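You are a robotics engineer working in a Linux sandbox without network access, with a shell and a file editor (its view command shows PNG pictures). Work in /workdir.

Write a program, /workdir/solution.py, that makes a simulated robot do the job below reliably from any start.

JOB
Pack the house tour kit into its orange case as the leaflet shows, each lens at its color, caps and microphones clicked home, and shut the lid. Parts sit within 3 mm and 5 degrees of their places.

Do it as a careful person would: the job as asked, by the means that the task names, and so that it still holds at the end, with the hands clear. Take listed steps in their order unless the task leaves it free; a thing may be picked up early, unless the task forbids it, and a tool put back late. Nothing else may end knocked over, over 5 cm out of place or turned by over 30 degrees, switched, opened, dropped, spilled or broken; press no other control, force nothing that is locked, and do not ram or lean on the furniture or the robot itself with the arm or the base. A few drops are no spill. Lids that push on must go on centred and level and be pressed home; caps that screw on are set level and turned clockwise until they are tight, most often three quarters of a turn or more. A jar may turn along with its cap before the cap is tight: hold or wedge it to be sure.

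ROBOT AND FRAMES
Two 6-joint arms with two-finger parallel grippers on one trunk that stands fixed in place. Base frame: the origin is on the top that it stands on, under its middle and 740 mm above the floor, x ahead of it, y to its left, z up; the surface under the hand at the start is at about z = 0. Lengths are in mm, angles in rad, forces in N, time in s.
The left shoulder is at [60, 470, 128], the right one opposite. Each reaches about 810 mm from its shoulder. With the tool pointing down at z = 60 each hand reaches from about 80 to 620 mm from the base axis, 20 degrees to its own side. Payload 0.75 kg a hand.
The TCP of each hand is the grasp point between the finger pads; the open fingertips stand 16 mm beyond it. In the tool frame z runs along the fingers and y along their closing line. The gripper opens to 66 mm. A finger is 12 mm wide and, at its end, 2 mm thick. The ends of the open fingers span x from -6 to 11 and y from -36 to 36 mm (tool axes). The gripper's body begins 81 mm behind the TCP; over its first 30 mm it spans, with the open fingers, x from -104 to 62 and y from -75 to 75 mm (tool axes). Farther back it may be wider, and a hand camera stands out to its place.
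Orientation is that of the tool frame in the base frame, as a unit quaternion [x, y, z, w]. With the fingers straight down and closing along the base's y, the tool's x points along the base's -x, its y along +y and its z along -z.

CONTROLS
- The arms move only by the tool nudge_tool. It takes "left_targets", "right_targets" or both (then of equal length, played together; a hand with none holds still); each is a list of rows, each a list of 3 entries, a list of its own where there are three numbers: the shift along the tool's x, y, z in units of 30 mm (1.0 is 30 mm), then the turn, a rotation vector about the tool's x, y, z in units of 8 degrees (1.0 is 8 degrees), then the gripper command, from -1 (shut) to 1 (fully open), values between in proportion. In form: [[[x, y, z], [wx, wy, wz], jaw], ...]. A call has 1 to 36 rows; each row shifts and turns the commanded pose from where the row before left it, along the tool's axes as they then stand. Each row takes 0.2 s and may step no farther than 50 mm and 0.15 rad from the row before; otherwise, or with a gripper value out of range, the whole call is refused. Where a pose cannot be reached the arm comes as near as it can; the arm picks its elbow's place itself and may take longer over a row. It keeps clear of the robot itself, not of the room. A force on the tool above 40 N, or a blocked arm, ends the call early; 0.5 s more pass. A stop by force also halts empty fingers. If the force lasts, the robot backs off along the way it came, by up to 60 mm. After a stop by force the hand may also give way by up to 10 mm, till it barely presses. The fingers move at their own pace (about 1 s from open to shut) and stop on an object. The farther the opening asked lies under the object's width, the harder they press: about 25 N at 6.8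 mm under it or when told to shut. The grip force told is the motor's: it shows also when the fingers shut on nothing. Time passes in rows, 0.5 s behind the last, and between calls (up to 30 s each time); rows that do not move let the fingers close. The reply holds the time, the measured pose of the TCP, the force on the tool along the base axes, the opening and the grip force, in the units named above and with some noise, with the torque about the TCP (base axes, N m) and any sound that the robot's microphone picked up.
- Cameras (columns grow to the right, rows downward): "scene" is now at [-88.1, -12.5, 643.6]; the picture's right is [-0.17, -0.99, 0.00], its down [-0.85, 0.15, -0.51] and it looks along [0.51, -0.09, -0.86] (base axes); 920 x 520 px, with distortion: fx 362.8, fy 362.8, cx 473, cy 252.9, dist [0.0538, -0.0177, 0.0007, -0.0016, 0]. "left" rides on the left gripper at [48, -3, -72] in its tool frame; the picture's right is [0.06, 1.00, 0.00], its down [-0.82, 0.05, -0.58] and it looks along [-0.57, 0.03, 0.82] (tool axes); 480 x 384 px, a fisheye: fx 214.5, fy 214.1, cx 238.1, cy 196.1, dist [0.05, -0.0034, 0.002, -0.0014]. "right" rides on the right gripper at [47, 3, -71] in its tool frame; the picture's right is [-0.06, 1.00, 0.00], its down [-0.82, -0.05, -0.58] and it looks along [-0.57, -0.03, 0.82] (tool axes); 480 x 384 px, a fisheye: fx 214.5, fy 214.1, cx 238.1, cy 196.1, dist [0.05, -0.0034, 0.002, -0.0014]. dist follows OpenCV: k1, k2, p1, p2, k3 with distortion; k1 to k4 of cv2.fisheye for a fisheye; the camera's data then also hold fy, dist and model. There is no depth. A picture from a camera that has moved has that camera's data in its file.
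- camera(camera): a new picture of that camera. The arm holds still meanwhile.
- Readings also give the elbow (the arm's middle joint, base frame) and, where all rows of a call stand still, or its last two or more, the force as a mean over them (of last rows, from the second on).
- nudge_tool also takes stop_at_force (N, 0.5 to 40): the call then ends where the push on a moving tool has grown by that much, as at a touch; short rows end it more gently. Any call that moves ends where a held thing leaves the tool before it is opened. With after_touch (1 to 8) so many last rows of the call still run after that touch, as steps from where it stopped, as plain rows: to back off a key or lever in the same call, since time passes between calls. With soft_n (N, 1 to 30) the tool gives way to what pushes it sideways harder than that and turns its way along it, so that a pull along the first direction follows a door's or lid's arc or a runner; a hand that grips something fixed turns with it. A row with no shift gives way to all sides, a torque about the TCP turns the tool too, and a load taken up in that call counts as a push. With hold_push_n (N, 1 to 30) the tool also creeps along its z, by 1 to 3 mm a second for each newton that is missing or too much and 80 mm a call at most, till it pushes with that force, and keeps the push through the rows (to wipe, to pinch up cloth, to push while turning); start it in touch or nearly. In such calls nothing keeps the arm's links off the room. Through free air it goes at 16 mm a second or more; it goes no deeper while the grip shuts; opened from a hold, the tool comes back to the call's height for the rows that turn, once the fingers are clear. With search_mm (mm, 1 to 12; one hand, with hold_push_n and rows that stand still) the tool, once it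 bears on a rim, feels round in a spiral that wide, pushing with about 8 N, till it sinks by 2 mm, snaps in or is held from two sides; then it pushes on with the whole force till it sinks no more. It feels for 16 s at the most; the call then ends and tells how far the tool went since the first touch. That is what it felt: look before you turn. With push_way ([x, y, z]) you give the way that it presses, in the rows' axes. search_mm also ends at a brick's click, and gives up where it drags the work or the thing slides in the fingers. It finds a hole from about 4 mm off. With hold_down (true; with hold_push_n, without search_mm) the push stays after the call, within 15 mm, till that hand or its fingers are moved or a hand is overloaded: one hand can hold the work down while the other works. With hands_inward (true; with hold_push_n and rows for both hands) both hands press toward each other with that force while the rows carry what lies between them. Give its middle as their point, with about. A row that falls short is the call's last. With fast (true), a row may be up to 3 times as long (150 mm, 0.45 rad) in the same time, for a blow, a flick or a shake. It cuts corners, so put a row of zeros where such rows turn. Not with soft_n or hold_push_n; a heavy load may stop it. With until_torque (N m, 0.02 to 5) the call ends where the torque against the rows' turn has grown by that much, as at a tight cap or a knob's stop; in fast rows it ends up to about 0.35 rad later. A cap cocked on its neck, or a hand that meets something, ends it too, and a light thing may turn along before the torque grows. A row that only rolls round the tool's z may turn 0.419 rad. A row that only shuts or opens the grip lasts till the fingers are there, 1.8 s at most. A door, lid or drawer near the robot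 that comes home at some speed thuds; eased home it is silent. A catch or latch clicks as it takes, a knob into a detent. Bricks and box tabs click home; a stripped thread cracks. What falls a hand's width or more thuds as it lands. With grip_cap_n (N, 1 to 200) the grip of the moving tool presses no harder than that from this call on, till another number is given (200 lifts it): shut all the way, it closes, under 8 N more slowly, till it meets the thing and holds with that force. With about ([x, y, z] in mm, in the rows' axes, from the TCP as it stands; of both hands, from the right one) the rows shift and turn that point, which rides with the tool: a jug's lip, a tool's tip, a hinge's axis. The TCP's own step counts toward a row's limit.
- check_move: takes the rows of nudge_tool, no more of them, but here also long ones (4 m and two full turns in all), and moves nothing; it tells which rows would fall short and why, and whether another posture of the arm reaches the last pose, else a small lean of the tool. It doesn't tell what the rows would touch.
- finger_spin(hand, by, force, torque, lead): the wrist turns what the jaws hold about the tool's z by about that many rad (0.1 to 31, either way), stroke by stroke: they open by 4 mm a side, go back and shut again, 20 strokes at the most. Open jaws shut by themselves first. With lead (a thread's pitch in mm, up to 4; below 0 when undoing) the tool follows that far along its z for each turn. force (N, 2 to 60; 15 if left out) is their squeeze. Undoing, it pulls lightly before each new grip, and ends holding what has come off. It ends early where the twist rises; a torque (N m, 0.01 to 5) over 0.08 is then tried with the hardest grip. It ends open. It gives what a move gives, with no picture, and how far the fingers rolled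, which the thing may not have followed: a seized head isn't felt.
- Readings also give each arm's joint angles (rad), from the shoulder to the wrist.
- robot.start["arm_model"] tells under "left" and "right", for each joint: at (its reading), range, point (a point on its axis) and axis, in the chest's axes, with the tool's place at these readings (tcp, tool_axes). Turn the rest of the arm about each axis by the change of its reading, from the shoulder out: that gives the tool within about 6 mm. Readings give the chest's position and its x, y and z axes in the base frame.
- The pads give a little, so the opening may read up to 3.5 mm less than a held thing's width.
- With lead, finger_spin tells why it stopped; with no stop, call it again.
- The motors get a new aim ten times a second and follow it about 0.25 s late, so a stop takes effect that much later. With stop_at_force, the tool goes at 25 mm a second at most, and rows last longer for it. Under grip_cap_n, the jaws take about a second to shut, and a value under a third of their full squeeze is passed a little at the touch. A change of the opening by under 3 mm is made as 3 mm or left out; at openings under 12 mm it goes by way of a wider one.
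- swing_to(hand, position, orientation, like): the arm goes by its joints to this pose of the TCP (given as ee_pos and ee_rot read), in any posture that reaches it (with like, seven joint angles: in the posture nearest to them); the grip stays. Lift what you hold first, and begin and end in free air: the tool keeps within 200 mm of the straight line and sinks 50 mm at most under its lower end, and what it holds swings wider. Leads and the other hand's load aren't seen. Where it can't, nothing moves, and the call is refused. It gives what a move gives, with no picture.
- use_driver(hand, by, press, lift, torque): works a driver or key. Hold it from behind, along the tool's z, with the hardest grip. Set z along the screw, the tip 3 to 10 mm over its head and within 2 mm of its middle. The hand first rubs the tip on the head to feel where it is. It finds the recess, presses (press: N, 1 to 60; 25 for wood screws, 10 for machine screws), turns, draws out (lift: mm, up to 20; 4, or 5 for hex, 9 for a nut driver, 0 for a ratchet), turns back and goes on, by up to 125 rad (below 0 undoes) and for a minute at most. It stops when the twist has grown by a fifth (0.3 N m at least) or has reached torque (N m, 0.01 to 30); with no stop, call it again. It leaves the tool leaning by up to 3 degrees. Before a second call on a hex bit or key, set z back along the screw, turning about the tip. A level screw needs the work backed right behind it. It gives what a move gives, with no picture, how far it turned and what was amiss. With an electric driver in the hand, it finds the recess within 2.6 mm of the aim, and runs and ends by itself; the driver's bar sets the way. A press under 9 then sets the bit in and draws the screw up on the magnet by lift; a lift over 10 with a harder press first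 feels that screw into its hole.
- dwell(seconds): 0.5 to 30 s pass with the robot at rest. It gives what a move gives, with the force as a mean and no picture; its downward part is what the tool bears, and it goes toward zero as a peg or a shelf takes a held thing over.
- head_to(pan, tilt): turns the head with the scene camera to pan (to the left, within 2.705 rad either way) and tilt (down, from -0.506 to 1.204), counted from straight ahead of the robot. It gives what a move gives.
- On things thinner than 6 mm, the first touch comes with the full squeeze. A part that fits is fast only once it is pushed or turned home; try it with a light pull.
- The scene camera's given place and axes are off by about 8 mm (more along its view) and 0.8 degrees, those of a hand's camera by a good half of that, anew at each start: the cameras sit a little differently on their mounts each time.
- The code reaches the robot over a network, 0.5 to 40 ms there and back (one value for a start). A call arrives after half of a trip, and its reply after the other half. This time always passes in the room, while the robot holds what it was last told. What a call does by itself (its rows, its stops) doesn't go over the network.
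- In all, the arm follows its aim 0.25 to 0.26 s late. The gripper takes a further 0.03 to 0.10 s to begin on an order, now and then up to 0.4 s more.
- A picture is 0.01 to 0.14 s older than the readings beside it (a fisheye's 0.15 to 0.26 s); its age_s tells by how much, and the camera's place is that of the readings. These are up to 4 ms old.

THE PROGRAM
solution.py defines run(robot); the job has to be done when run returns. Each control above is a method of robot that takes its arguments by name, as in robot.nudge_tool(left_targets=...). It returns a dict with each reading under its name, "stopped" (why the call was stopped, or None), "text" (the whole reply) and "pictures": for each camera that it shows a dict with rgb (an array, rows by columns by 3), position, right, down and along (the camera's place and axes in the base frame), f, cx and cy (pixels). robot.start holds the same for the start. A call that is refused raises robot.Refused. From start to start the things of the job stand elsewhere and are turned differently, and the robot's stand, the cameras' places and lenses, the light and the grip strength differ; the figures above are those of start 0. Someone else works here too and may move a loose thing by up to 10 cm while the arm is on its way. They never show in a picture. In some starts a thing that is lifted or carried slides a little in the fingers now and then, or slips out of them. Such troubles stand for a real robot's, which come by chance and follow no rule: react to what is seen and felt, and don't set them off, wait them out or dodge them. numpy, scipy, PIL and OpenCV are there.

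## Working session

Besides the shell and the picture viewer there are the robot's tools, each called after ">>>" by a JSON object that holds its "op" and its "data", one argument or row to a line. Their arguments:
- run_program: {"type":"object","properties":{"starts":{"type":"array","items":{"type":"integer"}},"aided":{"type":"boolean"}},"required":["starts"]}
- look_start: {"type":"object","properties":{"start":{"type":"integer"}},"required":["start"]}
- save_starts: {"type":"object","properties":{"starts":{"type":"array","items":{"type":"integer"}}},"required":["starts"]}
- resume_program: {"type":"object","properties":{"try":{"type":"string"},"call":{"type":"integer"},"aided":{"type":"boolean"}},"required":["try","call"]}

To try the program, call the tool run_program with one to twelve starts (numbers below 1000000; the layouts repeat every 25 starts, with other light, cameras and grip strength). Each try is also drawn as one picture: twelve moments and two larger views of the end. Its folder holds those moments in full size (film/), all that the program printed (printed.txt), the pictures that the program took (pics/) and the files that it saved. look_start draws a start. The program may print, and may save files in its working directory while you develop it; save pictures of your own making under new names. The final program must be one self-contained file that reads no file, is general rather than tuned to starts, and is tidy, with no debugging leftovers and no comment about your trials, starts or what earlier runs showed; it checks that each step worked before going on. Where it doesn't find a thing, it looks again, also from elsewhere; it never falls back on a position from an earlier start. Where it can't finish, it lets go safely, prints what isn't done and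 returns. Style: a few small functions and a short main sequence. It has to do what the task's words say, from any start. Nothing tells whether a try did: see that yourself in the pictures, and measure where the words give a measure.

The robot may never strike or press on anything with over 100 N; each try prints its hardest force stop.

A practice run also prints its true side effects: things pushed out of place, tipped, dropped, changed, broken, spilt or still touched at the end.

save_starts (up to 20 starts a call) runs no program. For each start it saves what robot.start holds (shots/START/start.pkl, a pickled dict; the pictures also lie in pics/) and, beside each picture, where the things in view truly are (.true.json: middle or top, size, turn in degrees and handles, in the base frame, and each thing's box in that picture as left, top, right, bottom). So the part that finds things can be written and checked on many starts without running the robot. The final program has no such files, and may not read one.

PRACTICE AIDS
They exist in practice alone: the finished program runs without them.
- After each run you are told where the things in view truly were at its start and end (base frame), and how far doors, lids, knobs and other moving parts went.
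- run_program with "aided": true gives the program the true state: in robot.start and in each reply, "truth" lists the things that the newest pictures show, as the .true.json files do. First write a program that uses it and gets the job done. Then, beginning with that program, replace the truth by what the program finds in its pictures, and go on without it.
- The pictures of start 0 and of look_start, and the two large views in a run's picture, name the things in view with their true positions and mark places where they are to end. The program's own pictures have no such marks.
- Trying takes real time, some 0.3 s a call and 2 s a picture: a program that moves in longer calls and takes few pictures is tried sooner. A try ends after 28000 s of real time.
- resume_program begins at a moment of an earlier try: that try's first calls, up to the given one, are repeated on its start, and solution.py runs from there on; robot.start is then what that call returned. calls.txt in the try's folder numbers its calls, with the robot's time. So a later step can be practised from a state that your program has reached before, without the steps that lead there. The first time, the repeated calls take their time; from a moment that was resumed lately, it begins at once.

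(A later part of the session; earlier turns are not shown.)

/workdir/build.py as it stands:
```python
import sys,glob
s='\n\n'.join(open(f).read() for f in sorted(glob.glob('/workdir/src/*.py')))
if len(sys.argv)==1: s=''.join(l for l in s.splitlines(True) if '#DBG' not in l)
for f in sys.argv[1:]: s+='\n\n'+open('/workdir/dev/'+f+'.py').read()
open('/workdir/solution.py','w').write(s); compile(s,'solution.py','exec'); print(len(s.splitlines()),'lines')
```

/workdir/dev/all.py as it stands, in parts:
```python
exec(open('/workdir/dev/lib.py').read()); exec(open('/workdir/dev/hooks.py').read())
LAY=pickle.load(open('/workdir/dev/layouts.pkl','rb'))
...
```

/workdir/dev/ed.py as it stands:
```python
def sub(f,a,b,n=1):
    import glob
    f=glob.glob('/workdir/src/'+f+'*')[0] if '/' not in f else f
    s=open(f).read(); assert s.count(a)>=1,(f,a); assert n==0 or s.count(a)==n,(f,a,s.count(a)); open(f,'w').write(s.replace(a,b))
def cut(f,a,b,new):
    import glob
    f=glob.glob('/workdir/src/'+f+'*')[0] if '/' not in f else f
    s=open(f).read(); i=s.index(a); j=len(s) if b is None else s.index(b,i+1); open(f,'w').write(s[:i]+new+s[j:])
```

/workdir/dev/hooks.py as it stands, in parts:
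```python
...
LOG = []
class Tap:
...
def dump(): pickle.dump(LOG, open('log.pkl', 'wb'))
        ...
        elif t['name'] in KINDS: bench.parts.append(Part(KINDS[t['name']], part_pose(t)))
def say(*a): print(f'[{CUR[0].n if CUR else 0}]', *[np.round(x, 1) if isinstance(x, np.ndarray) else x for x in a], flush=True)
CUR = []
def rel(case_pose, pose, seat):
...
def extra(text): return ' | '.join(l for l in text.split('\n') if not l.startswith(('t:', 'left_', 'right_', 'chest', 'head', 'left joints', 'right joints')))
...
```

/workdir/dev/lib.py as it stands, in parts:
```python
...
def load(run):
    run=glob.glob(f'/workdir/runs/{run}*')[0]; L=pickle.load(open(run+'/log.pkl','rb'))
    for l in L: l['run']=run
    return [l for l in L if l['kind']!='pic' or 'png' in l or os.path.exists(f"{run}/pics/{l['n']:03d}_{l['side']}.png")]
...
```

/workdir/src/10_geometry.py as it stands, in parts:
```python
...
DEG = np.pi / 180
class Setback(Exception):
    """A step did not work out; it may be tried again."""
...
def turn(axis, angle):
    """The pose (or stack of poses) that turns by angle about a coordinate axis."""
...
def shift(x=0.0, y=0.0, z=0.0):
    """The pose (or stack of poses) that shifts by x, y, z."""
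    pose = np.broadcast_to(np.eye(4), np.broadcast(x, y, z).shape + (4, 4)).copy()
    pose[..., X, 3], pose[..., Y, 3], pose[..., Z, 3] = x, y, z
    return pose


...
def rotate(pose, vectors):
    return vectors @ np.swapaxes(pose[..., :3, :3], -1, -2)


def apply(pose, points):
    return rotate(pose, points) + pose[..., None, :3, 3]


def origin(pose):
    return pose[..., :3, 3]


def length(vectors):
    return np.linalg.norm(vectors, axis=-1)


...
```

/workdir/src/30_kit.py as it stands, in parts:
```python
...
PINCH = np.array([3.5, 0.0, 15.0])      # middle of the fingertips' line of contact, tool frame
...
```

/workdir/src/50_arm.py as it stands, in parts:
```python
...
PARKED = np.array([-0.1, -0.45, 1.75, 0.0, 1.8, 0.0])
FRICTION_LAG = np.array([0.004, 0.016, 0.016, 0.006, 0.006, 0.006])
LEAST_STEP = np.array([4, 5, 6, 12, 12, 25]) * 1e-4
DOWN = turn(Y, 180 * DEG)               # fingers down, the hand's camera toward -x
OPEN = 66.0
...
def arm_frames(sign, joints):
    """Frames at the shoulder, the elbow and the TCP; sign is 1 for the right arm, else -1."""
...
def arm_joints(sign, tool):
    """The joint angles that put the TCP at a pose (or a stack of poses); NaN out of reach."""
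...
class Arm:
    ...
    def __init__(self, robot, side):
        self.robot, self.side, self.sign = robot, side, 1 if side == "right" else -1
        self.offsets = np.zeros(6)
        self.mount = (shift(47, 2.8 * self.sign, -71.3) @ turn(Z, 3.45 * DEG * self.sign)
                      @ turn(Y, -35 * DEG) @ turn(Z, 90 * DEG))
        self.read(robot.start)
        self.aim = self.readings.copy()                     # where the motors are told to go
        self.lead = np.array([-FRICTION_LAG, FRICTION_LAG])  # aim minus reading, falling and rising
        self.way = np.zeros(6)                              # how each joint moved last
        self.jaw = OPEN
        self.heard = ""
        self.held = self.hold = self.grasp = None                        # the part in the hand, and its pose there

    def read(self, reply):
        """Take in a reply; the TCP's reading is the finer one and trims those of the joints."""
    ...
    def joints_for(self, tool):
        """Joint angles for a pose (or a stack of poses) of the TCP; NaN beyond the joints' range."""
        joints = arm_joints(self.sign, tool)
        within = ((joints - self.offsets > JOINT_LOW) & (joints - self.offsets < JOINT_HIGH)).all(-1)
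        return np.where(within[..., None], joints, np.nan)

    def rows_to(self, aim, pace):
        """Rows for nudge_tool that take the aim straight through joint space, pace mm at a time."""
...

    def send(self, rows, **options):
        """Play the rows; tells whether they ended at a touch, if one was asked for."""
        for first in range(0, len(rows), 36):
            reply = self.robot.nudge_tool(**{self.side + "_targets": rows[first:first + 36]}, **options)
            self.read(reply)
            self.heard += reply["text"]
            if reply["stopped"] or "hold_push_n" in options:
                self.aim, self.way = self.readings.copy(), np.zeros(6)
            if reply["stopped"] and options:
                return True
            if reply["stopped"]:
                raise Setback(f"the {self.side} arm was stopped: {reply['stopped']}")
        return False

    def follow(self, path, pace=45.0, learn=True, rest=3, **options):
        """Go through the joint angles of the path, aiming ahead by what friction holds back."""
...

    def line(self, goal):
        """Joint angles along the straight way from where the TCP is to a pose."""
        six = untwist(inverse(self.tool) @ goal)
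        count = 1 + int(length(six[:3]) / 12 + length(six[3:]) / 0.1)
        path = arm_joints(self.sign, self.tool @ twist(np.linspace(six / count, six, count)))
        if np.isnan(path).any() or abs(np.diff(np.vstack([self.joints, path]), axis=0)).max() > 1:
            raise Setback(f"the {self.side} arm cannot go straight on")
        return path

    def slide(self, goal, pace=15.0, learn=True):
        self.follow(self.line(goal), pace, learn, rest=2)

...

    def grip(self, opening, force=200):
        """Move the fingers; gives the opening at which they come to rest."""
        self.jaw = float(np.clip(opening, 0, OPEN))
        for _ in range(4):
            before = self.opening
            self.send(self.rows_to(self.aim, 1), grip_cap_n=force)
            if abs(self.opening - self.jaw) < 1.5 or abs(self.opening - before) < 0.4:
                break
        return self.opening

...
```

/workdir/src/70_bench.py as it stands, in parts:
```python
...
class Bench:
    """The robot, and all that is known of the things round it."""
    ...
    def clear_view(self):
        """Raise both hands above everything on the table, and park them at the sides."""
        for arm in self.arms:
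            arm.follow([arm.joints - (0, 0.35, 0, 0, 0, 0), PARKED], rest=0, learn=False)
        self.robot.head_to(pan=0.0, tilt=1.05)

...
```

```bash
cd /workdir; grep -E "MOVE|TRIAL|PRESS|released|SETBACK" runs/016_start57/printed.txt | cut -c1-170| sed 's/  */ /g; s/TRIAL//; s/the commanded pose.*//; s/stopped in row.*asked//'
```

```text
[32] MOVE tripod left 28.0 0 76.7
[49]  (0, 0) [-0.7 0.7 1.8] 0.2 True [ 1.1 0.6 -16.6] T 2.7 1.1 z-2.0 yaw 0 tilt 1
[52] released T 2.7 1.1 z-2.0 yaw 0 tilt 0
[52] MOVE camera right 58.0 0 109.9
[71]  (0, 0) [ 0.4 -0.1 4.7] 0.1 True [ -0.5 -0.4 -27.2] T -0.2 -0.1 z0.0 yaw 0 tilt 1
[74] released T -0.2 -0.1 z0.0 yaw 0 tilt 0
[74] MOVE light right 22.0 0 150.0
[90]  (0, 1.5) [ 0.6 -0.1 2.3] -0.3 True [-0.5 0. -2.4] T 0.2 0.6 z24.0 yaw 0 tilt 1
[97]  (0, -1.5) [ 1.8 0.2 -0.1] -0.2 False [ -0.3 -0.4 -10.7] T 0.1 -0.4 z16.0 yaw -1 tilt 1
[104]  (0, 2.5) [-1.2 3.9 5.5] -0.1 True [-1.4 4.1 -0.1] T -0.8 4.6 z26.0 yaw 0 tilt 1
[111]  (0, -2.5) [ 1.7 -1. 1.3] 0.2 True [ 2.2 -1.5 2.8] T 2.1 -1.4 z30.0 yaw -1 tilt 0
[118]  (1.5, 0) [ 1. -2.7 0. ] 0.5 True [ 2. -2.7 -0.6] T 2.1 -2.4 z26.0 yaw 0 tilt 0
[125]  (-1.5, 0) [-0.3 1. -0.3] 0.1 False [-0.9 -0.1 -9.8] T 0.2 0.6 z17.0 yaw -1 tilt 1
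[132]  (2.5, 0) [ 2.7 -0.5 2.3] 0.1 True [ 1.1 -2.6 -0.8] T 2.1 -2.4 z26.0 yaw 0 tilt 1
[139]  (-2.5, 0) [-0.2 -0.6 -3.4] 0.1 False [-1.3 0.3 -9.8] T -0.8 0.6 z17.0 yaw 0 tilt 1
[146]  (0, 0) [-1.8 4. 7. ] -0.1 True [0.2 3.5 1.9] T 0.2 3.6 z28.0 yaw 0 tilt 1
[153]  (0, 0) [-0.8 -1.5 3. ] 0.0 True [ 0.4 -2.5 5.5] T 1.1 -2.4 z32.0 yaw 0 tilt 1
[160]  (0, 0) [-0.7 1.8 3.8] 0.0 True [-1.6 2.3 -0.9] T -0.8 2.6 z26.0 yaw -1 tilt 0
[167]  (0, 0) [-6.1 4.6 9.7] -0.0 True [-4.3 1.8 -2.1] T -2.8 1.7 z25.0 yaw -1 tilt 1
[174] released T 0.7 -24.4 z26.0 yaw 3 tilt 90
[174] MOVE battery right 13.0 via 0 258.4
[191] MOVE battery left 13.0 via 30 289.5
[209] MOVE battery left 13.0 0 331.2
[225]  (0, 1.5) [-2.9 3.2 5.3] 0.2 True [-1.9 2.6 0.1] T -1.9 2.9 z25.0 yaw -1 tilt 1
[232]  (0, -1.5) [ 0.6 -3.1 4.2] 0.5 True [-0.3 -0.8 -0.6] T 0.1 -0.2 z24.0 yaw 0 tilt 0
[239]  (0, 2.5) [-0.3 2.1 3.5] -0.2 True [-0.1 -0.1 -0.9] T 0.1 0.8 z24.0 yaw -1 tilt 1
[246]  (0, -2.5) [ 1.8 -4.5 2.5] -0.5 True [ 2.1 -4.6 0.5] T 2.0 -4.2 z25.0 yaw -1 tilt 0
[253]  (1.5, 0) [0.4 1.9 4.5] 0.5 False [ 0.9 0.5 -9. ] T 1.1 0.8 z15.0 yaw 0 tilt 0
[260]  (-1.5, 0) [-1.1 0.1 2.5] -0.1 False [-0.2 0.3 -7.4] T -0.9 0.8 z17.0 yaw 0 tilt 1
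[267]  (2.5, 0) [ 4.4 -1.9 2.6] -0.2 True [-0.6 -0.4 -2.6] T 0.1 -0.2 z22.0 yaw 0 tilt 1
[274]  (-2.5, 0) [-2.2 -1. 1.5] 0.1 True [-4.9 -0.1 -0.2] T -4.9 0.9 z25.0 yaw -1 tilt 1
[281]  (0, 0) [-6.3 -1.4 0.1] -0.1 True [-6.6 -1.1 -0. ] T -5.9 -0.1 z24.0 yaw 0 tilt 1
[288]  (0, 0) [0.9 0. 3.8] -0.2 True [-0.8 -0.4 -2.6] T 0.1 0.8 z22.0 yaw 0 tilt 1
[295]  (0, 0) [0.6 0.1 3.6] 0.2 True [ 0.1 -0.8 -24.8] T 0.1 0.8 z0.0 yaw 0 tilt 1
[298] released T 0.1 0.8 z0.0 yaw 0 tilt 0
[298] MOVE battery right 13.0 15 420.2
[315]  (0, 0) [-0.5 -1.6 3.4] 0.2 True [ 0.7 -0.1 -11.5] T 1.1 -0.1 z13.0 yaw 0 tilt 0
[318] released T -0.9 1.0 z0.0 yaw -1 tilt 0
[318] MOVE blue lens left 34.0 15 454.5
[335]  (0, 0) [-0.4 0.1 2.8] -0.1 True [ -0.3 0.6 -18.2] T 0.2 1.8 z0.0 yaw 0 tilt 0
[338] released T 0.2 1.8 z0.0 yaw 0 tilt 0
[338] MOVE green lens left 34.0 0 485.6
[355]  (0, 1.5) [-0.3 2.5 4. ] 0.6 False [ 0.6 0.6 -8.7] T 0.2 0.9 z5.0 yaw 0 tilt 0
[362]  (0, -1.5) [ 0.2 -1. 2.7] -0.0 False [ 0.4 -0.1 -7.5] T 0.2 0.9 z7.0 yaw 0 tilt 0
[369]  (0, 2.5) [0.1 3. 4.1] -0.6 True [ 0.4 3.6 -0.1] T 0.2 3.9 z14.0 yaw 0 tilt 0
[376]  (0, -2.5) [-1.1 -2.1 -0.4] -0.1 True [-2.3 -2.6 -0.4] T -2.9 -2.1 z13.0 yaw 0 tilt 2
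[383]  (1.5, 0) [0.7 0.1 2.8] -0.7 False [ 1. 0.6 -9. ] T 0.2 0.9 z5.0 yaw 0 tilt 1
[390]  (-1.5, 0) [-2.1 -1.2 2.5] -0.3 True [-2.1 -1. -1. ] T -2.9 -1.1 z13.0 yaw 0 tilt 1
[397]  (2.5, 0) [2.1 0.8 4.1] 0.5 True [ 1.5 0.9 -0.7] T 1.2 0.8 z13.0 yaw 0 tilt 2
[404]  (-2.5, 0) [-4.1 0.9 2.1] 0.9 True [-4.5 0.9 -0.3] T -4.8 0.9 z14.0 yaw 0 tilt 1
[411]  (0, 0) [ 0.4 -2. 4. ] -0.3 True [ 0.2 -0.8 -0.4] T -0.9 -1.1 z13.0 yaw 0 tilt 2
[418]  (0, 0) [-1.6 -0.5 2.4] 0.2 True [-2.2 -0.5 -0.9] T -2.9 -1.1 z12.0 yaw 0 tilt 3
[425]  (0, 0) [-1.8 0.6 -0.2] -0.1 True [-3. -0. -1.7] T -3.8 -0.1 z12.0 yaw 0 tilt 3
[432]  (0, 0) [-1.3 0.4 1.7] 0.2 True [ 0.8 1.2 -14.5] T 0.2 0.9 z0.0 yaw 0 tilt 3
[435] released T 0.2 0.9 z0.0 yaw 0 tilt 0
[435] MOVE red lens left 34.0 15 582.3
[452]  (0, 0) [ 2. -0.7 20.7] -0.2 True [ 2.5 -0.7 21.3] T 1.2 -0.1 z48.0 yaw 0 tilt 2
[459]  (0, 0) [ 4.3 -1.2 15.5] -0.1 True [ 3.5 -1.3 16. ] T 2.1 -1.1 z47.0 yaw 0 tilt 4
[466]  (0, 0) [-0.6 0.5 12.8] 0.2 True [-0.4 0.9 14.9] T -0.8 0.9 z49.0 yaw 0 tilt 2
[473]  (0, 0) [ 1.1 0.4 12.9] 0.1 True [ 0.9 0.7 15. ] T 0.2 0.9 z49.0 yaw 0 tilt 2
[480] released T 1.8 -21.1 z22.0 yaw 0 tilt 89
[480] MOVE cap left 39.0 0 630.0
[497]  (0, 1.5) [-0.1 3.4 4.2] -0.0 True [-0.9 2.4 -1.3] T -1.8 3.9 z7.0 yaw 0 tilt 1
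[504]  (0, -1.5) [-1.1 -0.9 2.1] -0.5 False [-0.2 -0.6 -9.1] T -0.8 0.8 z1.0 yaw 0 tilt 0
[511]  (0, 2.5) [0.2 2.6 2.4] -0.0 True [ 0.1 2.2 -2.2] T 0.2 3.8 z7.0 yaw 0 tilt 1
[518]  (0, -2.5) [-0.5 -2.4 3.5] 0.8 True [-0.6 -2.4 -1.5] T -1.9 -2.1 z8.0 yaw 0 tilt 1
[525]  (1.5, 0) [ 4.2 -1.7 4.5] -0.4 True [ 2.9 -2.1 -2. ] T 2.1 -1.2 z8.0 yaw 0 tilt 1
[532]  (-1.5, 0) [-2. -0.3 2.9] -0.1 False [-0.6 0.7 -8.5] T -1.8 1.9 z1.0 yaw 0 tilt 1
[539]  (2.5, 0) [1.8 0.2 2.7] -0.1 True [ 1.8 -0.3 -1.6] T 2.1 -0.2 z8.0 yaw 0 tilt 1
[546]  (-2.5, 0) [-2.5 -0. 4.1] -0.2 False [-0.9 0.4 -7.7] T -1.8 1.9 z2.0 yaw 0 tilt 1
[553] PRESS 12 [-0.3 0.2 -9.3 0. -0.1 0.6] [-0.4 1.6 -1.9] heard: snap | ; the co
[554] PRESS 20 [ 0.2 0.4 -9.4 0.2 -0.4 0.5] [-0.7 0.8 0.5] d; 
[555] PRESS 30 [ 1.7 1.4 -10.9 0.7 -1.1 0.8] [-0.7 3.7 6.2] d; 
[556]  (0, 0) [ 1.4 -0.9 2.5] -0.1 True [-1.1 -0.4 -3.8] T 0.2 1.8 z-0.0 yaw 0 tilt 1
[559] released T 0.2 1.8 z-0.0 yaw 0 tilt 0
[559] MOVE cap left 39.0 0 716.7
[575] PRESS 12 [-0.6 -0. -8.2 0.2 0.2 -0. ] [-0.1 -0.2 -1.4] heard: snap | ; the co
[576] PRESS 20 [-0.1 0.2 -8.4 0.3 -0.2 0.1] [-0.5 1.6 -0.2] d; 
[577] PRESS 30 [ 1.2 0.6 -9.2 0.8 -1. -0.1] [-4.7 6.4 23.2] ommanded pose now lies on the row's line, as far along as the tool gott: 743.7 | stopped in row 16 (left h
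[578]  (0, 0) [0.2 0.8 3. ] -0.4 True [ 0.4 0.4 -7.1] T 0.2 0.9 z0.0 yaw 0 tilt 1
[581] released T 0.2 0.9 z0.0 yaw 0 tilt 0
[581] MOVE cap left 39.0 0 750.8
[598] PRESS 12 [-4.4 20.7 9.4 1.4 -2. 2.2] [-1.1 2.4 1.5] ; 
[599] PRESS 20 [-2.2 23.9 5.9 2.2 -3.6 3.1] [ 3.5 -3.9 16.6] ; 
[600] PRESS 30 [-2.9 27.2 3.6 3.1 -4.4 2.6] [-0.3 1.7 23.2] ; 
[601]  (0, 0) [ 1.1 9. 12.5] 0.4 True [-0.2 14.3 11.8] T -4.4 27.0 z13.0 yaw 0 tilt 1
[608] PRESS 12 [ 3.4 -4.7 13.1 0.7 -1.6 -0.1] [-1.4 1.7 1.4] ; 
[609] PRESS 20 [ 5.4 -3.7 12.6 0.8 -2.1 0.1] [-0.7 2.5 1.3] d; 
[610] PRESS 30 [ 8.6 1.5 2.9 1.5 -3.4 0.4] [ 4.3 -5.9 25.3] ommanded pose now lies on the row's line, as far along as the tool gott: 803.8 | stopped in row 23 (left h
[611]  (0, 0) [ 2.6 -5.6 13. ] -0.8 True [ 3.2 -4.9 13.2] T 7.2 1.8 z-0.0 yaw 0 tilt 37
[618] PRESS 12 [ 3.1 -0.4 10.4 1. -2.2 0.3] [-1.2 2.4 0. ] ; 
[619] PRESS 20 [ 4.1 0.3 9.1 1.4 -2.9 0.5] [ 0. -1. 1.9] d; 
[620] PRESS 30 [ 6.3 2.3 3.3 2.2 -4.4 0.6] [ 5.6 -8.7 21.9] ommanded pose now lies on the row's line, as far along as the tool gott: 825.5 | stopped in row 23 (left h
[621]  (0, 0) [ 1.3 -0.6 11.4] 0.3 True [ 3.4 -0.6 10.7] T 4.2 2.8 z4.0 yaw 0 tilt 34
[628] PRESS 12 [-0.6 -3.4 4.7 -0. -0.3 -0.3] [-1.7 2.9 -0.6] ; 
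[629] PRESS 20 [-0.4 -3.6 4.3 0.2 -0.7 -0.3] [-1.3 1.6 1.9] d; 
[630] PRESS 30 [ 0.3 -2.4 -6.4 0.5 -1.4 0.2] [ 0.5 -2.8 17.7] ommanded pose now lies on the row's line, as far along as the tool gott: 846.5 | stopped in row 21 (left h
[631]  (0, 0) [-0.7 -2.9 3.8] -0.5 True [-0.5 -3.3 4.6] T 0.1 -2.1 z5.0 yaw 0 tilt 33
[634] released T 2.2 0.9 z5.0 yaw 0 tilt 38
[634] MOVE charger right 38.0 0 856.5
[651]  (0, 1.5) [0.4 2.4 3.3] 0.3 True [-0.6 3. 0.4] T -0.8 2.5 z16.0 yaw 0 tilt 0
[658]  (0, -1.5) [ 1. -0.9 0.1] 0.0 False [ 0.8 -0.8 -8. ] T 0.2 -0.5 z8.0 yaw 0 tilt 0
[665]  (0, 2.5) [-0.7 3.9 4.4] -0.0 True [-0.7 4.4 0.4] T -0.7 4.5 z16.0 yaw 0 tilt 0
[672]  (0, -2.5) [ 3.4 -0.5 0.2] 0.1 False [-1.7 -0.6 -6.5] T -0.8 -0.5 z4.0 yaw 0 tilt 9
[679]  (1.5, 0) [ 1.7 -0.4 -2. ] -0.1 False [ 1.4 -0.7 -5. ] T 2.2 -0.5 z3.0 yaw 0 tilt 11
[686]  (-1.5, 0) [-1. -0.2 3.1] -0.2 True [-2. 0.2 -6.2] T -0.8 0.5 z0.0 yaw -1 tilt 13
[688] SETBACK the case is not where it was seen
```

```bash
cd /workdir
cat > dev/x4.py <<'E'
def run(robot):
    robot = Tap(robot); CUR.append(robot); b = Bench(robot); b.clear_view(); arm = b.arms[1]; R = []
    band = np.array([.006, .019, .014, .008, .010, .007])
    def play(aims):
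        rows = []
        for a in aims: rows += arm.rows_to(a, 49)
        arm.send(rows)
    try:
        for r in (380, 460, 520):
            T = shift(60 + r * np.cos(.35), -470 + r * np.sin(.35), 100) @ turn(Z, .5) @ DOWN; g = arm.joints_for(T); arm.follow([g])
            d = arm.joints_for(shift(z=-1) @ T) - g; s = np.where(abs(d) > 1e-4, np.sign(d), 1)
            def err(T=T): return np.r_[rotate(turn(Z, -.35), (origin(arm.tool) - origin(T))[None])[0]]
            for name in 'ABCDEFG':
                aim = g + (s * band * .6 if name in 'ABCD' else 0); out = []
                for k in range(9):
                    back = 14 * d + (abs(d) > 1e-4) * s * 2 * band if name == 'A' else s * (np.maximum(abs(14 * d), .015) + 2 * band)
                    if name in 'AB': seq = [aim - back] * 2 + [aim] * 3
                    if name == 'C': seq = [aim - back] * 2 + [aim - back * f for f in (.5, .4, .3, .2, .1, 0, 0)]
                    if name == 'D': seq = [aim - back] * 2 + [aim - back * f for f in (.4, .2, .1, .05, .02, 0, 0)]
                    if name == 'E': seq = [aim + s * band * 2.0 * (1 - i / 14) * (-1) ** i for i in range(15)]
                    if name == 'F': seq = [aim + s * band * 1.6 * (1 - i / 20) * (-1) ** (i // 2) for i in range(21)]
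                    if name == 'G': seq = [aim + band * 2.0 * (1 - i / 14) * (-1) ** i * (1, 1, -1, 1, 1, 1) for i in range(15)]
                    play(seq); e = arm.joints - g; out.append(np.r_[err(), e * 1000, (aim - g) * 1000])
                    if k < 5: aim = aim - e * (1 if k == 0 else .6)
                R.append((r, name, np.array(out), d))
    except Exception: traceback.print_exc(file=sys.stdout)
    LOG.append(dict(kind='R', R=R)); dump()
E
python3 build.py hooks x4
```

```text
1418 lines
```

>>> {"op": "run_program", "data": {
  "starts": [7]
}}

```text
start 7: the program ran to its end; ended at 555 s after 195 calls; force stops 0; side effects: none; picture: runs/017_start7/film.png
truly, at the start (base frame, mm): orange kit case middle [345.0, 24.0, 18.0], turned -89.0 degrees; blue lens middle [76.0, 257.0, 17.0], turned 142.0 degrees; green lens middle [158.0, 310.0, 15.0], turned -98.0 degrees; red lens middle [115.0, 121.0, 21.0], turned 171.0 degrees; microphone charger middle [338.0, -425.0, 13.0], turned -55.0 degrees; camera battery middle [487.0, -295.0, 20.0], turned -2.0 degrees; camera battery middle [212.0, -108.0, 20.0], turned -155.0 degrees; video light middle [249.0, -210.0, 21.0], turned -178.0 degrees; tour camera middle [325.0, -258.0, 21.0], turned -6.0 degrees; folded tripod middle [399.0, 384.0, 14.0], turned 85.0 degrees; lens cap middle [265.0, 220.0, 6.0], turned 173.0 degrees; lens cap middle [341.0, 288.0, 6.0], turned -72.0 degrees; lens cap middle [255.0, 389.0, 6.0], turned 15.0 degrees; clip microphone middle [132.0, -299.0, 7.0], turned -93.0 degrees; clip microphone middle [219.0, -400.0, 7.0], turned 100.0 degrees; kit case lid middle [484.0, 26.0, 122.0], turned to 105.0 degrees (shut 0.0, open 105.0)
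truly, at the end (base frame, mm): orange kit case middle [345.0, 24.0, 18.0], turned -89.0 degrees; blue lens middle [76.0, 257.0, 17.0], turned 142.0 degrees; green lens middle [158.0, 310.0, 15.0], turned -98.0 degrees; red lens middle [115.0, 121.0, 21.0], turned 171.0 degrees; microphone charger middle [338.0, -425.0, 13.0], turned -55.0 degrees; camera battery middle [487.0, -295.0, 20.0], turned -2.0 degrees; camera battery middle [212.0, -108.0, 20.0], turned -155.0 degrees; video light middle [249.0, -210.0, 21.0], turned -178.0 degrees; tour camera middle [325.0, -258.0, 21.0], turned -6.0 degrees; folded tripod middle [399.0, 384.0, 14.0], turned 85.0 degrees; lens cap middle [265.0, 220.0, 6.0], turned 173.0 degrees; lens cap middle [341.0, 288.0, 6.0], turned -72.0 degrees; lens cap middle [255.0, 389.0, 6.0], turned 15.0 degrees; clip microphone middle [132.0, -299.0, 7.0], turned -93.0 degrees; clip microphone middle [219.0, -400.0, 7.0], turned 100.0 degrees; kit case lid middle [484.0, 26.0, 122.0], turned to 105.0 degrees (shut 0.0, open 105.0)
truly, parts that move: kit case lid turns from 0 (shut) to 105 (open) degrees: 105 at the start, 105 to 105 on the way, 105 at the end
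```

```bash
cd /workdir && cat > /tmp/t.py <<'E'
import pickle,numpy as np
np.set_printoptions(precision=1,suppress=True,linewidth=200)
R=[l for l in pickle.load(open('/workdir/runs/017_start7/log.pkl','rb')) if l['kind']=='R'][0]['R']
for r,n,o,d in R:
    if n=='A': print('r',r,'d',d*1000)
    print(n,'radial',o[:,0],'| rms xyz',np.sqrt((o[3:,:3]**2).mean(0)),'sd fixed',o[5:,:3].std(0),'q sd',o[3:,3:9].std(0),'lead',o[-1,9:].round().astype(int))
E
python3 /tmp/t.py | sed 's/  */ /g'
```

```text
r 380 d [ 0. 1.3 1.9 0. -3.1 -0. ]
A radial [-0.9 0.1 -0.7 0.3 0.1 -0.9 -0.7 -0.7 -0.2] | rms xyz [0.6 0.3 0.6] sd fixed [0.3 0.1 0.6] q sd [0.2 2.3 3.3 1.5 3.4 1.5] lead [ 6 7 2 -15 0 10]
B radial [-1. -0.7 -0.9 -0.1 0.8 -0.1 0.2 1.1 1.1] | rms xyz [0.7 0.8 0.8] sd fixed [0.5 0.5 0.4] q sd [2.7 1.3 2.9 2.5 2.3 3.3] lead [ 9 10 -1 -14 2 14]
C radial [-0.9 0.1 0. -0. 0.4 -0.2 0.2 -0.3 0.1] | rms xyz [0.2 1.1 0.9] sd fixed [0.2 0.3 0.2] q sd [2. 2.8 2.3 0.9 2.6 3.3] lead [ 6 8 2 -16 2 14]
D radial [-0.4 -0.3 -0.3 0.1 0.5 -0.3 -0.7 -0.6 -0.8] | rms xyz [0.6 0.4 0.6] sd fixed [0.2 0.2 0.5] q sd [1. 1.8 2.1 1.2 2. 2.9] lead [ 9 10 3 -13 1 12]
E radial [-1.4 0.4 0.6 0.7 -0.6 0.5 0.1 1.1 0.4] | rms xyz [0.6 0.6 0.8] sd fixed [0.3 0.7 0.5] q sd [1.8 1.8 1.2 1.6 0.8 1.9] lead [ 5 -3 -3 -17 1 14]
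F radial [ 0.9 -0.7 -0.8 -1.2 0.8 0.7 0.4 0.5 0.7] | rms xyz [0.8 0.5 0.4] sd fixed [0.1 0.4 0.3] q sd [1.9 1.2 2. 1.9 1.9 3.5] lead [ 0 -3 -2 -15 3 8]
G radial [-0.3 0.2 0.1 -0.4 -0.5 0.8 0.5 -1.1 -0.9] | rms xyz [0.7 0.3 0.5] sd fixed [0.8 0.3 0.4] q sd [0.6 1. 2.4 0.7 1.6 2.2] lead [ 2 -3 -5 -18 4 10]
r 460 d [ 0. 0.9 2. 0. -2.9 0. ]
A radial [-1.5 -0.4 0.7 0.5 -0.4 -0.6 -0. -0.2 0.4] | rms xyz [0.4 0.6 0.6] sd fixed [0.4 0.3 0.3] q sd [1.1 1.7 2.2 0.1 2.6 1.9] lead [ -1 9 0 -16 1 9]
B radial [-0.8 0.7 0.9 -1.2 -1.6 0.4 -0.2 0.3 -0.3] | rms xyz [0.8 0.6 1. ] sd fixed [0.3 0.3 0.8] q sd [1.8 3.5 4.5 1.4 3.4 2.7] lead [ 1 9 -1 -12 1 10]
C radial [-0.8 -0.1 0. 0. -0.1 -0.2 -0.1 0.3 0.8] | rms xyz [0.4 0.4 0.3] sd fixed [0.4 0.3 0.3] q sd [0.7 2.3 3.6 1. 3.8 1.7] lead [ 3 10 -1 -15 3 16]
D radial [-0.2 -0.4 -0.2 -0.2 0.5 -0.3 -0.6 -0.4 -0.6] | rms xyz [0.5 0.5 0.7] sd fixed [0.1 0.3 0.2] q sd [1.5 1.1 1.2 1.9 2. 2.1] lead [ 1 8 4 -14 0 9]
E radial [-1.1 0.6 0.3 0.2 -0.7 -0.6 -0.7 -0.9 0.1] | rms xyz [0.6 0.4 1. ] sd fixed [0.4 0.2 0.8] q sd [1.1 1.2 2. 1.3 1.6 3.2] lead [ -3 -3 -4 -15 2 8]
F radial [-1.2 0.1 0.2 0.4 2.2 -0.1 -0.5 0.5 0.2] | rms xyz [1. 0.9 0.5] sd fixed [0.4 0.6 0.4] q sd [2.3 1.7 2.6 2.6 4.4 2.5] lead [ -3 -11 1 -16 2 5]
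G radial [ 0.8 -0.1 -0.2 -0.3 1.3 -0.8 -0.8 -0. 0.4] | rms xyz [0.7 0.4 0.9] sd fixed [0.5 0.3 0.5] q sd [0.2 1.6 2.8 1.5 4. 1.5] lead [ -2 -14 6 -12 0 6]
r 520 d [ 0. 0.5 2.4 0. -3. -0. ]
A radial [ 1.2 0.2 0.4 -0.2 0.7 0.2 -0.9 -0.5 -0.6] | rms xyz [0.6 0.6 0.8] sd fixed [0.4 0.1 0.6] q sd [0.1 4.5 9. 1. 7.4 0. ] lead [ -1 -6 24 -16 -12 3]
B radial [ 2.1 0.7 0.3 -0.7 -0.7 -0.8 -0.1 0.5 -0.2] | rms xyz [0.6 0.8 0.6] sd fixed [0.5 0.4 0.6] q sd [1.4 1.9 3.2 1.5 3.9 1.7] lead [ 2 -6 24 -10 -12 7]
C radial [ 1.8 0.1 -0.3 0.3 -0.1 -0.2 -0.6 -0.3 0.2] | rms xyz [0.3 0.7 0.4] sd fixed [0.3 0.2 0.4] q sd [1.1 2.2 4.1 1.1 3.7 1.5] lead [ 5 -2 12 -10 1 8]
D radial [ 1.6 0. 0.5 0.3 -0.6 0.6 0.6 0.7 0.7] | rms xyz [0.6 0.4 1. ] sd fixed [0.1 0.2 0.6] q sd [1.2 1.7 2.3 1.8 3.4 3.8] lead [ 5 -5 13 -9 0 9]
E radial [ 2.6 -1.1 0.4 0.5 -1.1 1.2 -0.1 0.1 -0.9] | rms xyz [0.8 0.7 1.3] sd fixed [0.8 0.5 0.8] q sd [1.5 1.3 3. 0.8 4.3 2. ] lead [ 4 -22 13 -12 -4 9]
F radial [ 1.7 -0.5 0.5 -1.4 -0.1 -0.5 -0. -0.2 -0.1] | rms xyz [0.6 0.4 0.6] sd fixed [0.2 0.3 0.4] q sd [0.7 2.7 4.3 1. 5.7 4.1] lead [ 5 -21 8 -12 -3 8]
G radial [-0.1 0.1 1.2 -1.1 1. -0.5 -0.6 0.6 -0.3] | rms xyz [0.7 0.4 1.2] sd fixed [0.5 0.2 1.3] q sd [0.8 1.8 3.2 1.7 3.2 2.3] lead [ 5 -18 4 -9 1 5]
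```

```bash
cd /workdir
python3 - <<'E'
exec(open('dev/ed.py').read())
sub('50_','''FRICTION_LAG = np.array([0.004, 0.016, 0.016, 0.006, 0.006, 0.006])
LEAST_STEP = np.array([4, 5, 6, 12, 12, 25]) * 1e-4
''','''FRICTION_LAG = np.array([3, 14, 5, 3, 2, 3]) * 1e-3
LEAST_STEP = np.array([1, 1, 1, 2, 2, 3]) * 1e-3
''')
cut('50_','        self.lead = np.array([-FRICTION_LAG','        self.way = np.zeros(6) ','''        self.sag = np.zeros(6)                              # aim minus reading, apart from friction
''')
cut('50_','    def send(self','    def line(self','''    def send(self, rows):
        for first in range(0, len(rows), 36):
            reply = self.robot.nudge_tool(**{self.side + "_targets": rows[first:first + 36]})
            self.read(reply)
            self.heard += reply["text"]
            if reply["stopped"]:
                self.aim, self.way, self.sag = self.readings.copy(), np.zeros(6), np.zeros(6)
                raise Setback(f"the {self.side} arm was stopped: {reply['stopped']}")

    def follow(self, path, pace=45.0, rest=3):
        """Go through the joint angles of the path, aiming ahead by what friction and weight hold back."""
        last, rows = self.readings, []
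        for goal in np.asarray(path) - self.offsets:
            moving = abs(goal - last) > LEAST_STEP
            self.way = np.where(moving, np.sign(goal - last), self.way)
            lead = self.sag + self.way * FRICTION_LAG
            rows += self.rows_to(last + lead, pace) if (abs(last + lead - self.aim) > 0.008).any() else []
            rows += self.rows_to(goal + lead, pace)
            last = goal
        self.send(rows + self.rows_to(self.aim, 1) * rest)
        miss = last - self.readings
        self.sag += 0.7 * miss.clip(-0.02, 0.02) * (abs(miss) > LEAST_STEP)

''')
cut('50_','    def slide(self','    def grip(self','''    def slide(self, goal, pace=15.0):
        self.follow(self.line(goal), pace, rest=2)

    def home_in(self, goal, point, within):
        """Come down on a pose in short strokes, until a point of the tool frame is within mm of its place."""
        stroke = arm_joints(self.sign, np.array([shift(z=15) @ goal, goal]))
        if np.isnan(stroke).any():
            raise Setback(f"the {self.side} arm cannot reach")
        for _ in range(7):
            self.follow(stroke, 8.0, rest=1)
            miss = (apply(self.tool, point[None]) - apply(goal, point[None]))[0]
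            say('  home', miss) if VERBOSE else 0  #DBG
            if length(miss[:2]) < within and abs(miss[Z]) < 2 * within:
                break
            within *= 1.1

''')
sub('50_','''    def grip(self, opening, force=200):''','''    def grip(self, opening):''')
sub('50_',''', grip_cap_n=force)''',''')''')
sub('70_',', rest=0, learn=False)',', rest=0)')
sub('/workdir/dev/hooks.py','CUR = []','CUR = []; VERBOSE = 0')
sub('/workdir/dev/hooks.py',"def say(*a): print(","def say(*a): LOG.append(dict(kind='say', a=a)); print(")
E
cat > dev/x4.py <<'E'
VERBOSE = 1
def run(robot):
    robot = Tap(robot); CUR.append(robot); b = Bench(robot); b.clear_view(); arm = b.arms[1]; rng = np.random.default_rng(1); P = PINCH + (0, 0, 25)
    try:
        say('lag', (arm.aim - arm.readings) * 1000, arm.sag * 1000)
        T = arm_frames(arm.sign, PARKED)[2]; robot.swing_to(hand='right', position=origin(T).tolist(), orientation=Rotation.from_matrix(T[:3, :3]).as_quat().tolist())
        arm.read(robot.last); arm.aim = PARKED.copy(); arm.sag *= 0; say('swung', (arm.aim - arm.readings) * 1000, extra(robot.last['text']))
        for k in range(36):
            r, w = rng.uniform(330, 530), rng.uniform(.1, .4)
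            T = shift(60 + r * np.cos(w), -470 + r * np.sin(w), 100) @ turn(Z, rng.uniform(-1.5, 1.5)) @ turn(Y, rng.choice([0, 0, 15, -15, 30]) * DEG) @ DOWN
            if np.isnan(arm.joints_for(shift(z=np.array([-12, 30])) @ T)).any(): continue
            arm.follow([arm.joints_for(shift(z=28) @ T)]); e = lambda: (apply(arm.tool, P[None]) - apply(T, P[None]))[0]
            say('first', e() - (0, 0, 28), arm.sag * 1000); arm.slide(shift(z=12) @ T); say('second', e() - (0, 0, 12))
            arm.home_in(T, P, .5); e0 = e(); f0 = arm.force
            d = arm.joints_for(shift(z=-1) @ arm.tool) - arm.joints if k % 2 else np.array([0, 1 / r, 0, 0, 0, 0]); out = []
            for i in range(4): arm.send(arm.rows_to(arm.aim + 2.5 * d, 9)); out.append(np.r_[rotate(turn(Z, -w), (e() - e0)[None])[0], arm.force[2] - f0[2]])
            say('cont', k % 2, round(r), np.array(out))
    except Exception: traceback.print_exc(file=sys.stdout)
    dump(); print('\n' * 1500)
E
python3 build.py hooks x4
```

```text
1386 lines
```

>>> {"op": "run_program", "data": {
  "starts": [7],
  "aided": true
}}

```text
start 7: the program ran to its end; ended at 579 s after 338 calls; force stops 0; side effects: none; picture: runs/018_start7/film.png
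truly, at the start (base frame, mm): orange kit case middle [345.0, 24.0, 18.0], turned -89.0 degrees; blue lens middle [76.0, 257.0, 17.0], turned 142.0 degrees; green lens middle [158.0, 310.0, 15.0], turned -98.0 degrees; red lens middle [115.0, 121.0, 21.0], turned 171.0 degrees; microphone charger middle [338.0, -425.0, 13.0], turned -55.0 degrees; camera battery middle [487.0, -295.0, 20.0], turned -2.0 degrees; camera battery middle [212.0, -108.0, 20.0], turned -155.0 degrees; video light middle [249.0, -210.0, 21.0], turned -178.0 degrees; tour camera middle [325.0, -258.0, 21.0], turned -6.0 degrees; folded tripod middle [399.0, 384.0, 14.0], turned 85.0 degrees; lens cap middle [265.0, 220.0, 6.0], turned 173.0 degrees; lens cap middle [341.0, 288.0, 6.0], turned -72.0 degrees; lens cap middle [255.0, 389.0, 6.0], turned 15.0 degrees; clip microphone middle [132.0, -299.0, 7.0], turned -93.0 degrees; clip microphone middle [219.0, -400.0, 7.0], turned 100.0 degrees; kit case lid middle [484.0, 26.0, 122.0], turned to 105.0 degrees (shut 0.0, open 105.0)
truly, at the end (base frame, mm): orange kit case middle [345.0, 24.0, 18.0], turned -89.0 degrees; blue lens middle [76.0, 257.0, 17.0], turned 142.0 degrees; green lens middle [158.0, 310.0, 15.0], turned -98.0 degrees; red lens middle [115.0, 121.0, 21.0], turned 171.0 degrees; microphone charger middle [338.0, -425.0, 13.0], turned -55.0 degrees; camera battery middle [487.0, -295.0, 20.0], turned -2.0 degrees; camera battery middle [212.0, -108.0, 20.0], turned -155.0 degrees; video light middle [249.0, -210.0, 21.0], turned -178.0 degrees; tour camera middle [325.0, -258.0, 21.0], turned -6.0 degrees; folded tripod middle [399.0, 384.0, 14.0], turned 85.0 degrees; lens cap middle [265.0, 220.0, 6.0], turned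 173.0 degrees; lens cap middle [341.0, 288.0, 6.0], turned -72.0 degrees; lens cap middle [255.0, 389.0, 6.0], turned 15.0 degrees; clip microphone middle [132.0, -299.0, 7.0], turned -93.0 degrees; clip microphone middle [219.0, -400.0, 7.0], turned 100.0 degrees; kit case lid middle [484.0, 26.0, 122.0], turned to 105.0 degrees (shut 0.0, open 105.0)
truly, parts that move: kit case lid turns from 0 (shut) to 105 (open) degrees: 105 at the start, 105 to 105 on the way, 105 at the end
0.7 -0.1]
[309]   home [-0.7  1.9  0.3]
[310]   home [ 0.  -1.3  0.4]
[311]   home [ 0.1  0.8 -0.3]
[315] cont 1 405 [[  0.    0.1  -2.1   0.9]
 [  0.    0.   -4.8   0.1]
 [  0.    0.2  -7.5   0.5]
 [  0.1   0.2 -10.    0.1]]
[316] first [-0.4 -1.1  2.6] [  7.2  -4.5 -21.3   0.3   3.9   6.3]
[317] second [ 0.6 -1.4 -1.6]
[318]   home [0.6 1.3 0.1]
[319]   home [ 0.  -2.  -0.6]
[320]   home [-0.2  1.8  0.8]
[321]   home [ 1.  -1.5  0.5]
[322]   home [-0.8  0.8 -0.1]
[323]   home [ 0.5  0.2 -0.2]
[327] cont 0 421 [[ -0.7  -0.   -3.2  -0.4]
 [ -1.    0.1  -5.3  -0.9]
 [ -2.5   0.4  -9.6  -2. ]
 [ -2.1  -0.  -10.4   0.1]]
[328] first [-0.   0.9  3.4] [  7.4  -5.8 -17.2  -0.5  -0.7   3.8]
[329] second [ 0.1  0.3 -2.4]
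[330]   home [ 0.8 -0.   0.2]
[331]   home [-0.5 -0.7 -0.4]
[332]   home [ 0.5  0.5 -0. ]
[333]   home [-0.6 -0.9 -0. ]
[334]   home [-0.3  0.3 -0.3]
[338] cont 1 403 [[ -0.1   0.   -3.   -0.8]
 [  0.9  -0.   -5.4   0.1]
 [  0.4   0.   -7.7  -0.6]
 [  0.2   0.1 -10.   -0.6]]
```

```bash
cd /workdir && cat > /tmp/t.py <<'E'
import pickle,numpy as np
np.set_printoptions(precision=1,suppress=True,linewidth=200)
S=[l['a'] for l in pickle.load(open('/workdir/runs/018_start7/log.pkl','rb')) if l['kind']=='say']
print(S[0],S[1])
rms=lambda a:np.sqrt((np.array(a)**2).mean(0))
for k in('first','second'): print(k,rms([a[1] for a in S if a[0]==k]))
sg=np.array([a[2] for a in S if a[0]=='first']); print('sag',sg.mean(0),sg.std(0))
H=[];cur=[]
for a in S:
    if a[0]=='  home': cur.append(a[1])
    if a[0]=='cont': H.append(cur);cur=[]
print([len(h) for h in H],rms([h[0] for h in H]),rms([x for h in H for x in h[1:]]),rms([h[-1] for h in H]))
for t in (0,1):
    C=np.array([a[3] for a in S if a[0]=='cont' and a[1]==t]); print(t,len(C)); 
    for i in range(4): print('  mean',C[:,i].mean(0),'sd',C[:,i].std(0),'max',abs(C[:,i]-C[:,i].mean(0)).max(0))
E
python3 /tmp/t.py; grep -A8 Traceback runs/018*/printed.txt
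```

```text
('lag', array([ 28.7,  -3.1,  -3.8, -25.3,   0.2,  23. ]), array([ 14. ,   7.6,  -6.2, -14. ,   1.5,  14. ])) ('swung', array([  5.1,   2.4, -12.4,  -3.8,   4. ,   5. ]), '')
first [1.7 1.3 3.4]
second [0.6 0.8 1.2]
sag [  4.1 -11.4 -17.9   1.7   5.    3.9] [2.9 3.9 7.2 1.6 4.5 2.6]
[3, 4, 7, 4, 1, 4, 6, 1, 3, 6, 2, 2, 3, 7, 7, 3, 3, 7, 4, 5, 4, 3, 1, 4, 3, 5, 2, 2, 3, 1, 2, 7, 6, 5] [0.5 0.9 0.8] [0.6 1.2 0.6] [0.3 0.5 0.5]
0 16
  mean [-0.5 -0.  -3.3 -0.4] sd [0.6 0.3 1.  0.6] max [1.2 1.  2.1 1.2]
  mean [-1.1 -0.  -5.9 -0.6] sd [0.7 0.6 0.9 1. ] max [1.5 1.5 1.5 2.3]
  mean [-1.8  0.1 -8.6 -0.8] sd [0.6 0.6 1.1 0.9] max [1.4 1.5 2.3 1.8]
  mean [ -2.1   0.1 -11.1  -0.7] sd [0.6 0.6 0.8 0.9] max [1.1 1.3 1.9 2.4]
1 18
  mean [-0.  -0.  -2.5 -0.3] sd [0.3 0.2 0.4 0.6] max [1.  0.7 0.7 1.2]
  mean [ 0.1 -0.  -5.  -0.1] sd [0.4 0.2 0.5 0.6] max [0.8 0.6 1.4 1.3]
  mean [ 0.1 -0.  -7.4 -0.1] sd [0.4 0.3 0.5 0.5] max [0.9 0.7 0.9 1. ]
  mean [-0.   0.1 -9.9 -0.1] sd [0.3 0.3 0.4 0.7] max [0.6 0.8 0.8 1.3]
```

```bash
cd /workdir && cat > /tmp/t.py <<'E'
import pickle,numpy as np
np.set_printoptions(precision=1,suppress=True,linewidth=200)
L=pickle.load(open('/workdir/runs/018_start7/log.pkl','rb')); A=[l for l in L if l['kind']=='aim' and l['side']=='right']; home={L[i-1]['n'] for i,l in enumerate(L) if l['kind']=='say' and l['a'][0]=='  home'}
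for j in (0,3,5):
    D=np.array([((b['aim']-a['q'])[j]*1e3,(b['q']-a['q'])[j]*1e3) for a,b in zip(A,A[1:]) if b['n'] in home]); o=''
    for lo in range(-12,18,2):
        m=(D[:,0]>=lo)&(D[:,0]<lo+2)
        if m.any(): o+=f' {lo+1}:{D[m,1].mean():.1f}±{D[m,1].std():.1f}({m.sum()})'
    print(j,o)
E
python3 /tmp/t.py
```

```text
0  -9:-6.8±0.0(1) -7:-6.1±0.0(1) -5:-4.5±2.1(7) -3:-3.8±2.4(8) -1:-3.6±1.1(15) 1:-2.0±1.6(16) 3:-1.5±1.4(11) 5:0.9±1.6(12) 7:2.2±2.1(16) 9:2.1±1.7(11) 11:3.7±1.7(19) 13:3.4±1.6(9) 15:5.2±0.4(3) 17:9.2±0.0(1)
3  -11:-6.9±2.1(2) -9:-8.0±4.1(9) -7:-7.4±1.4(15) -5:-3.5±2.7(13) -3:-3.4±1.0(4) -1:-3.4±4.1(10) 1:-1.7±4.8(13) 3:0.9±0.9(8) 5:3.7±1.6(7) 7:3.6±2.4(15) 9:6.4±1.0(10) 11:8.4±1.8(10) 13:10.2±2.7(6) 15:11.1±0.4(2) 17:12.6±2.0(3)
5  -11:-16.0±0.0(1) -9:-10.8±2.6(4) -7:-11.8±7.0(5) -5:-10.8±3.0(4) -3:-6.4±3.1(10) -1:-4.1±3.1(9) 1:-3.3±3.0(12) 3:-0.5±3.0(22) 5:2.8±3.1(12) 7:2.1±3.8(11) 9:3.5±3.3(6) 11:6.6±2.2(10) 13:6.8±4.0(6) 15:9.0±1.1(5) 17:14.0±1.6(3)
```

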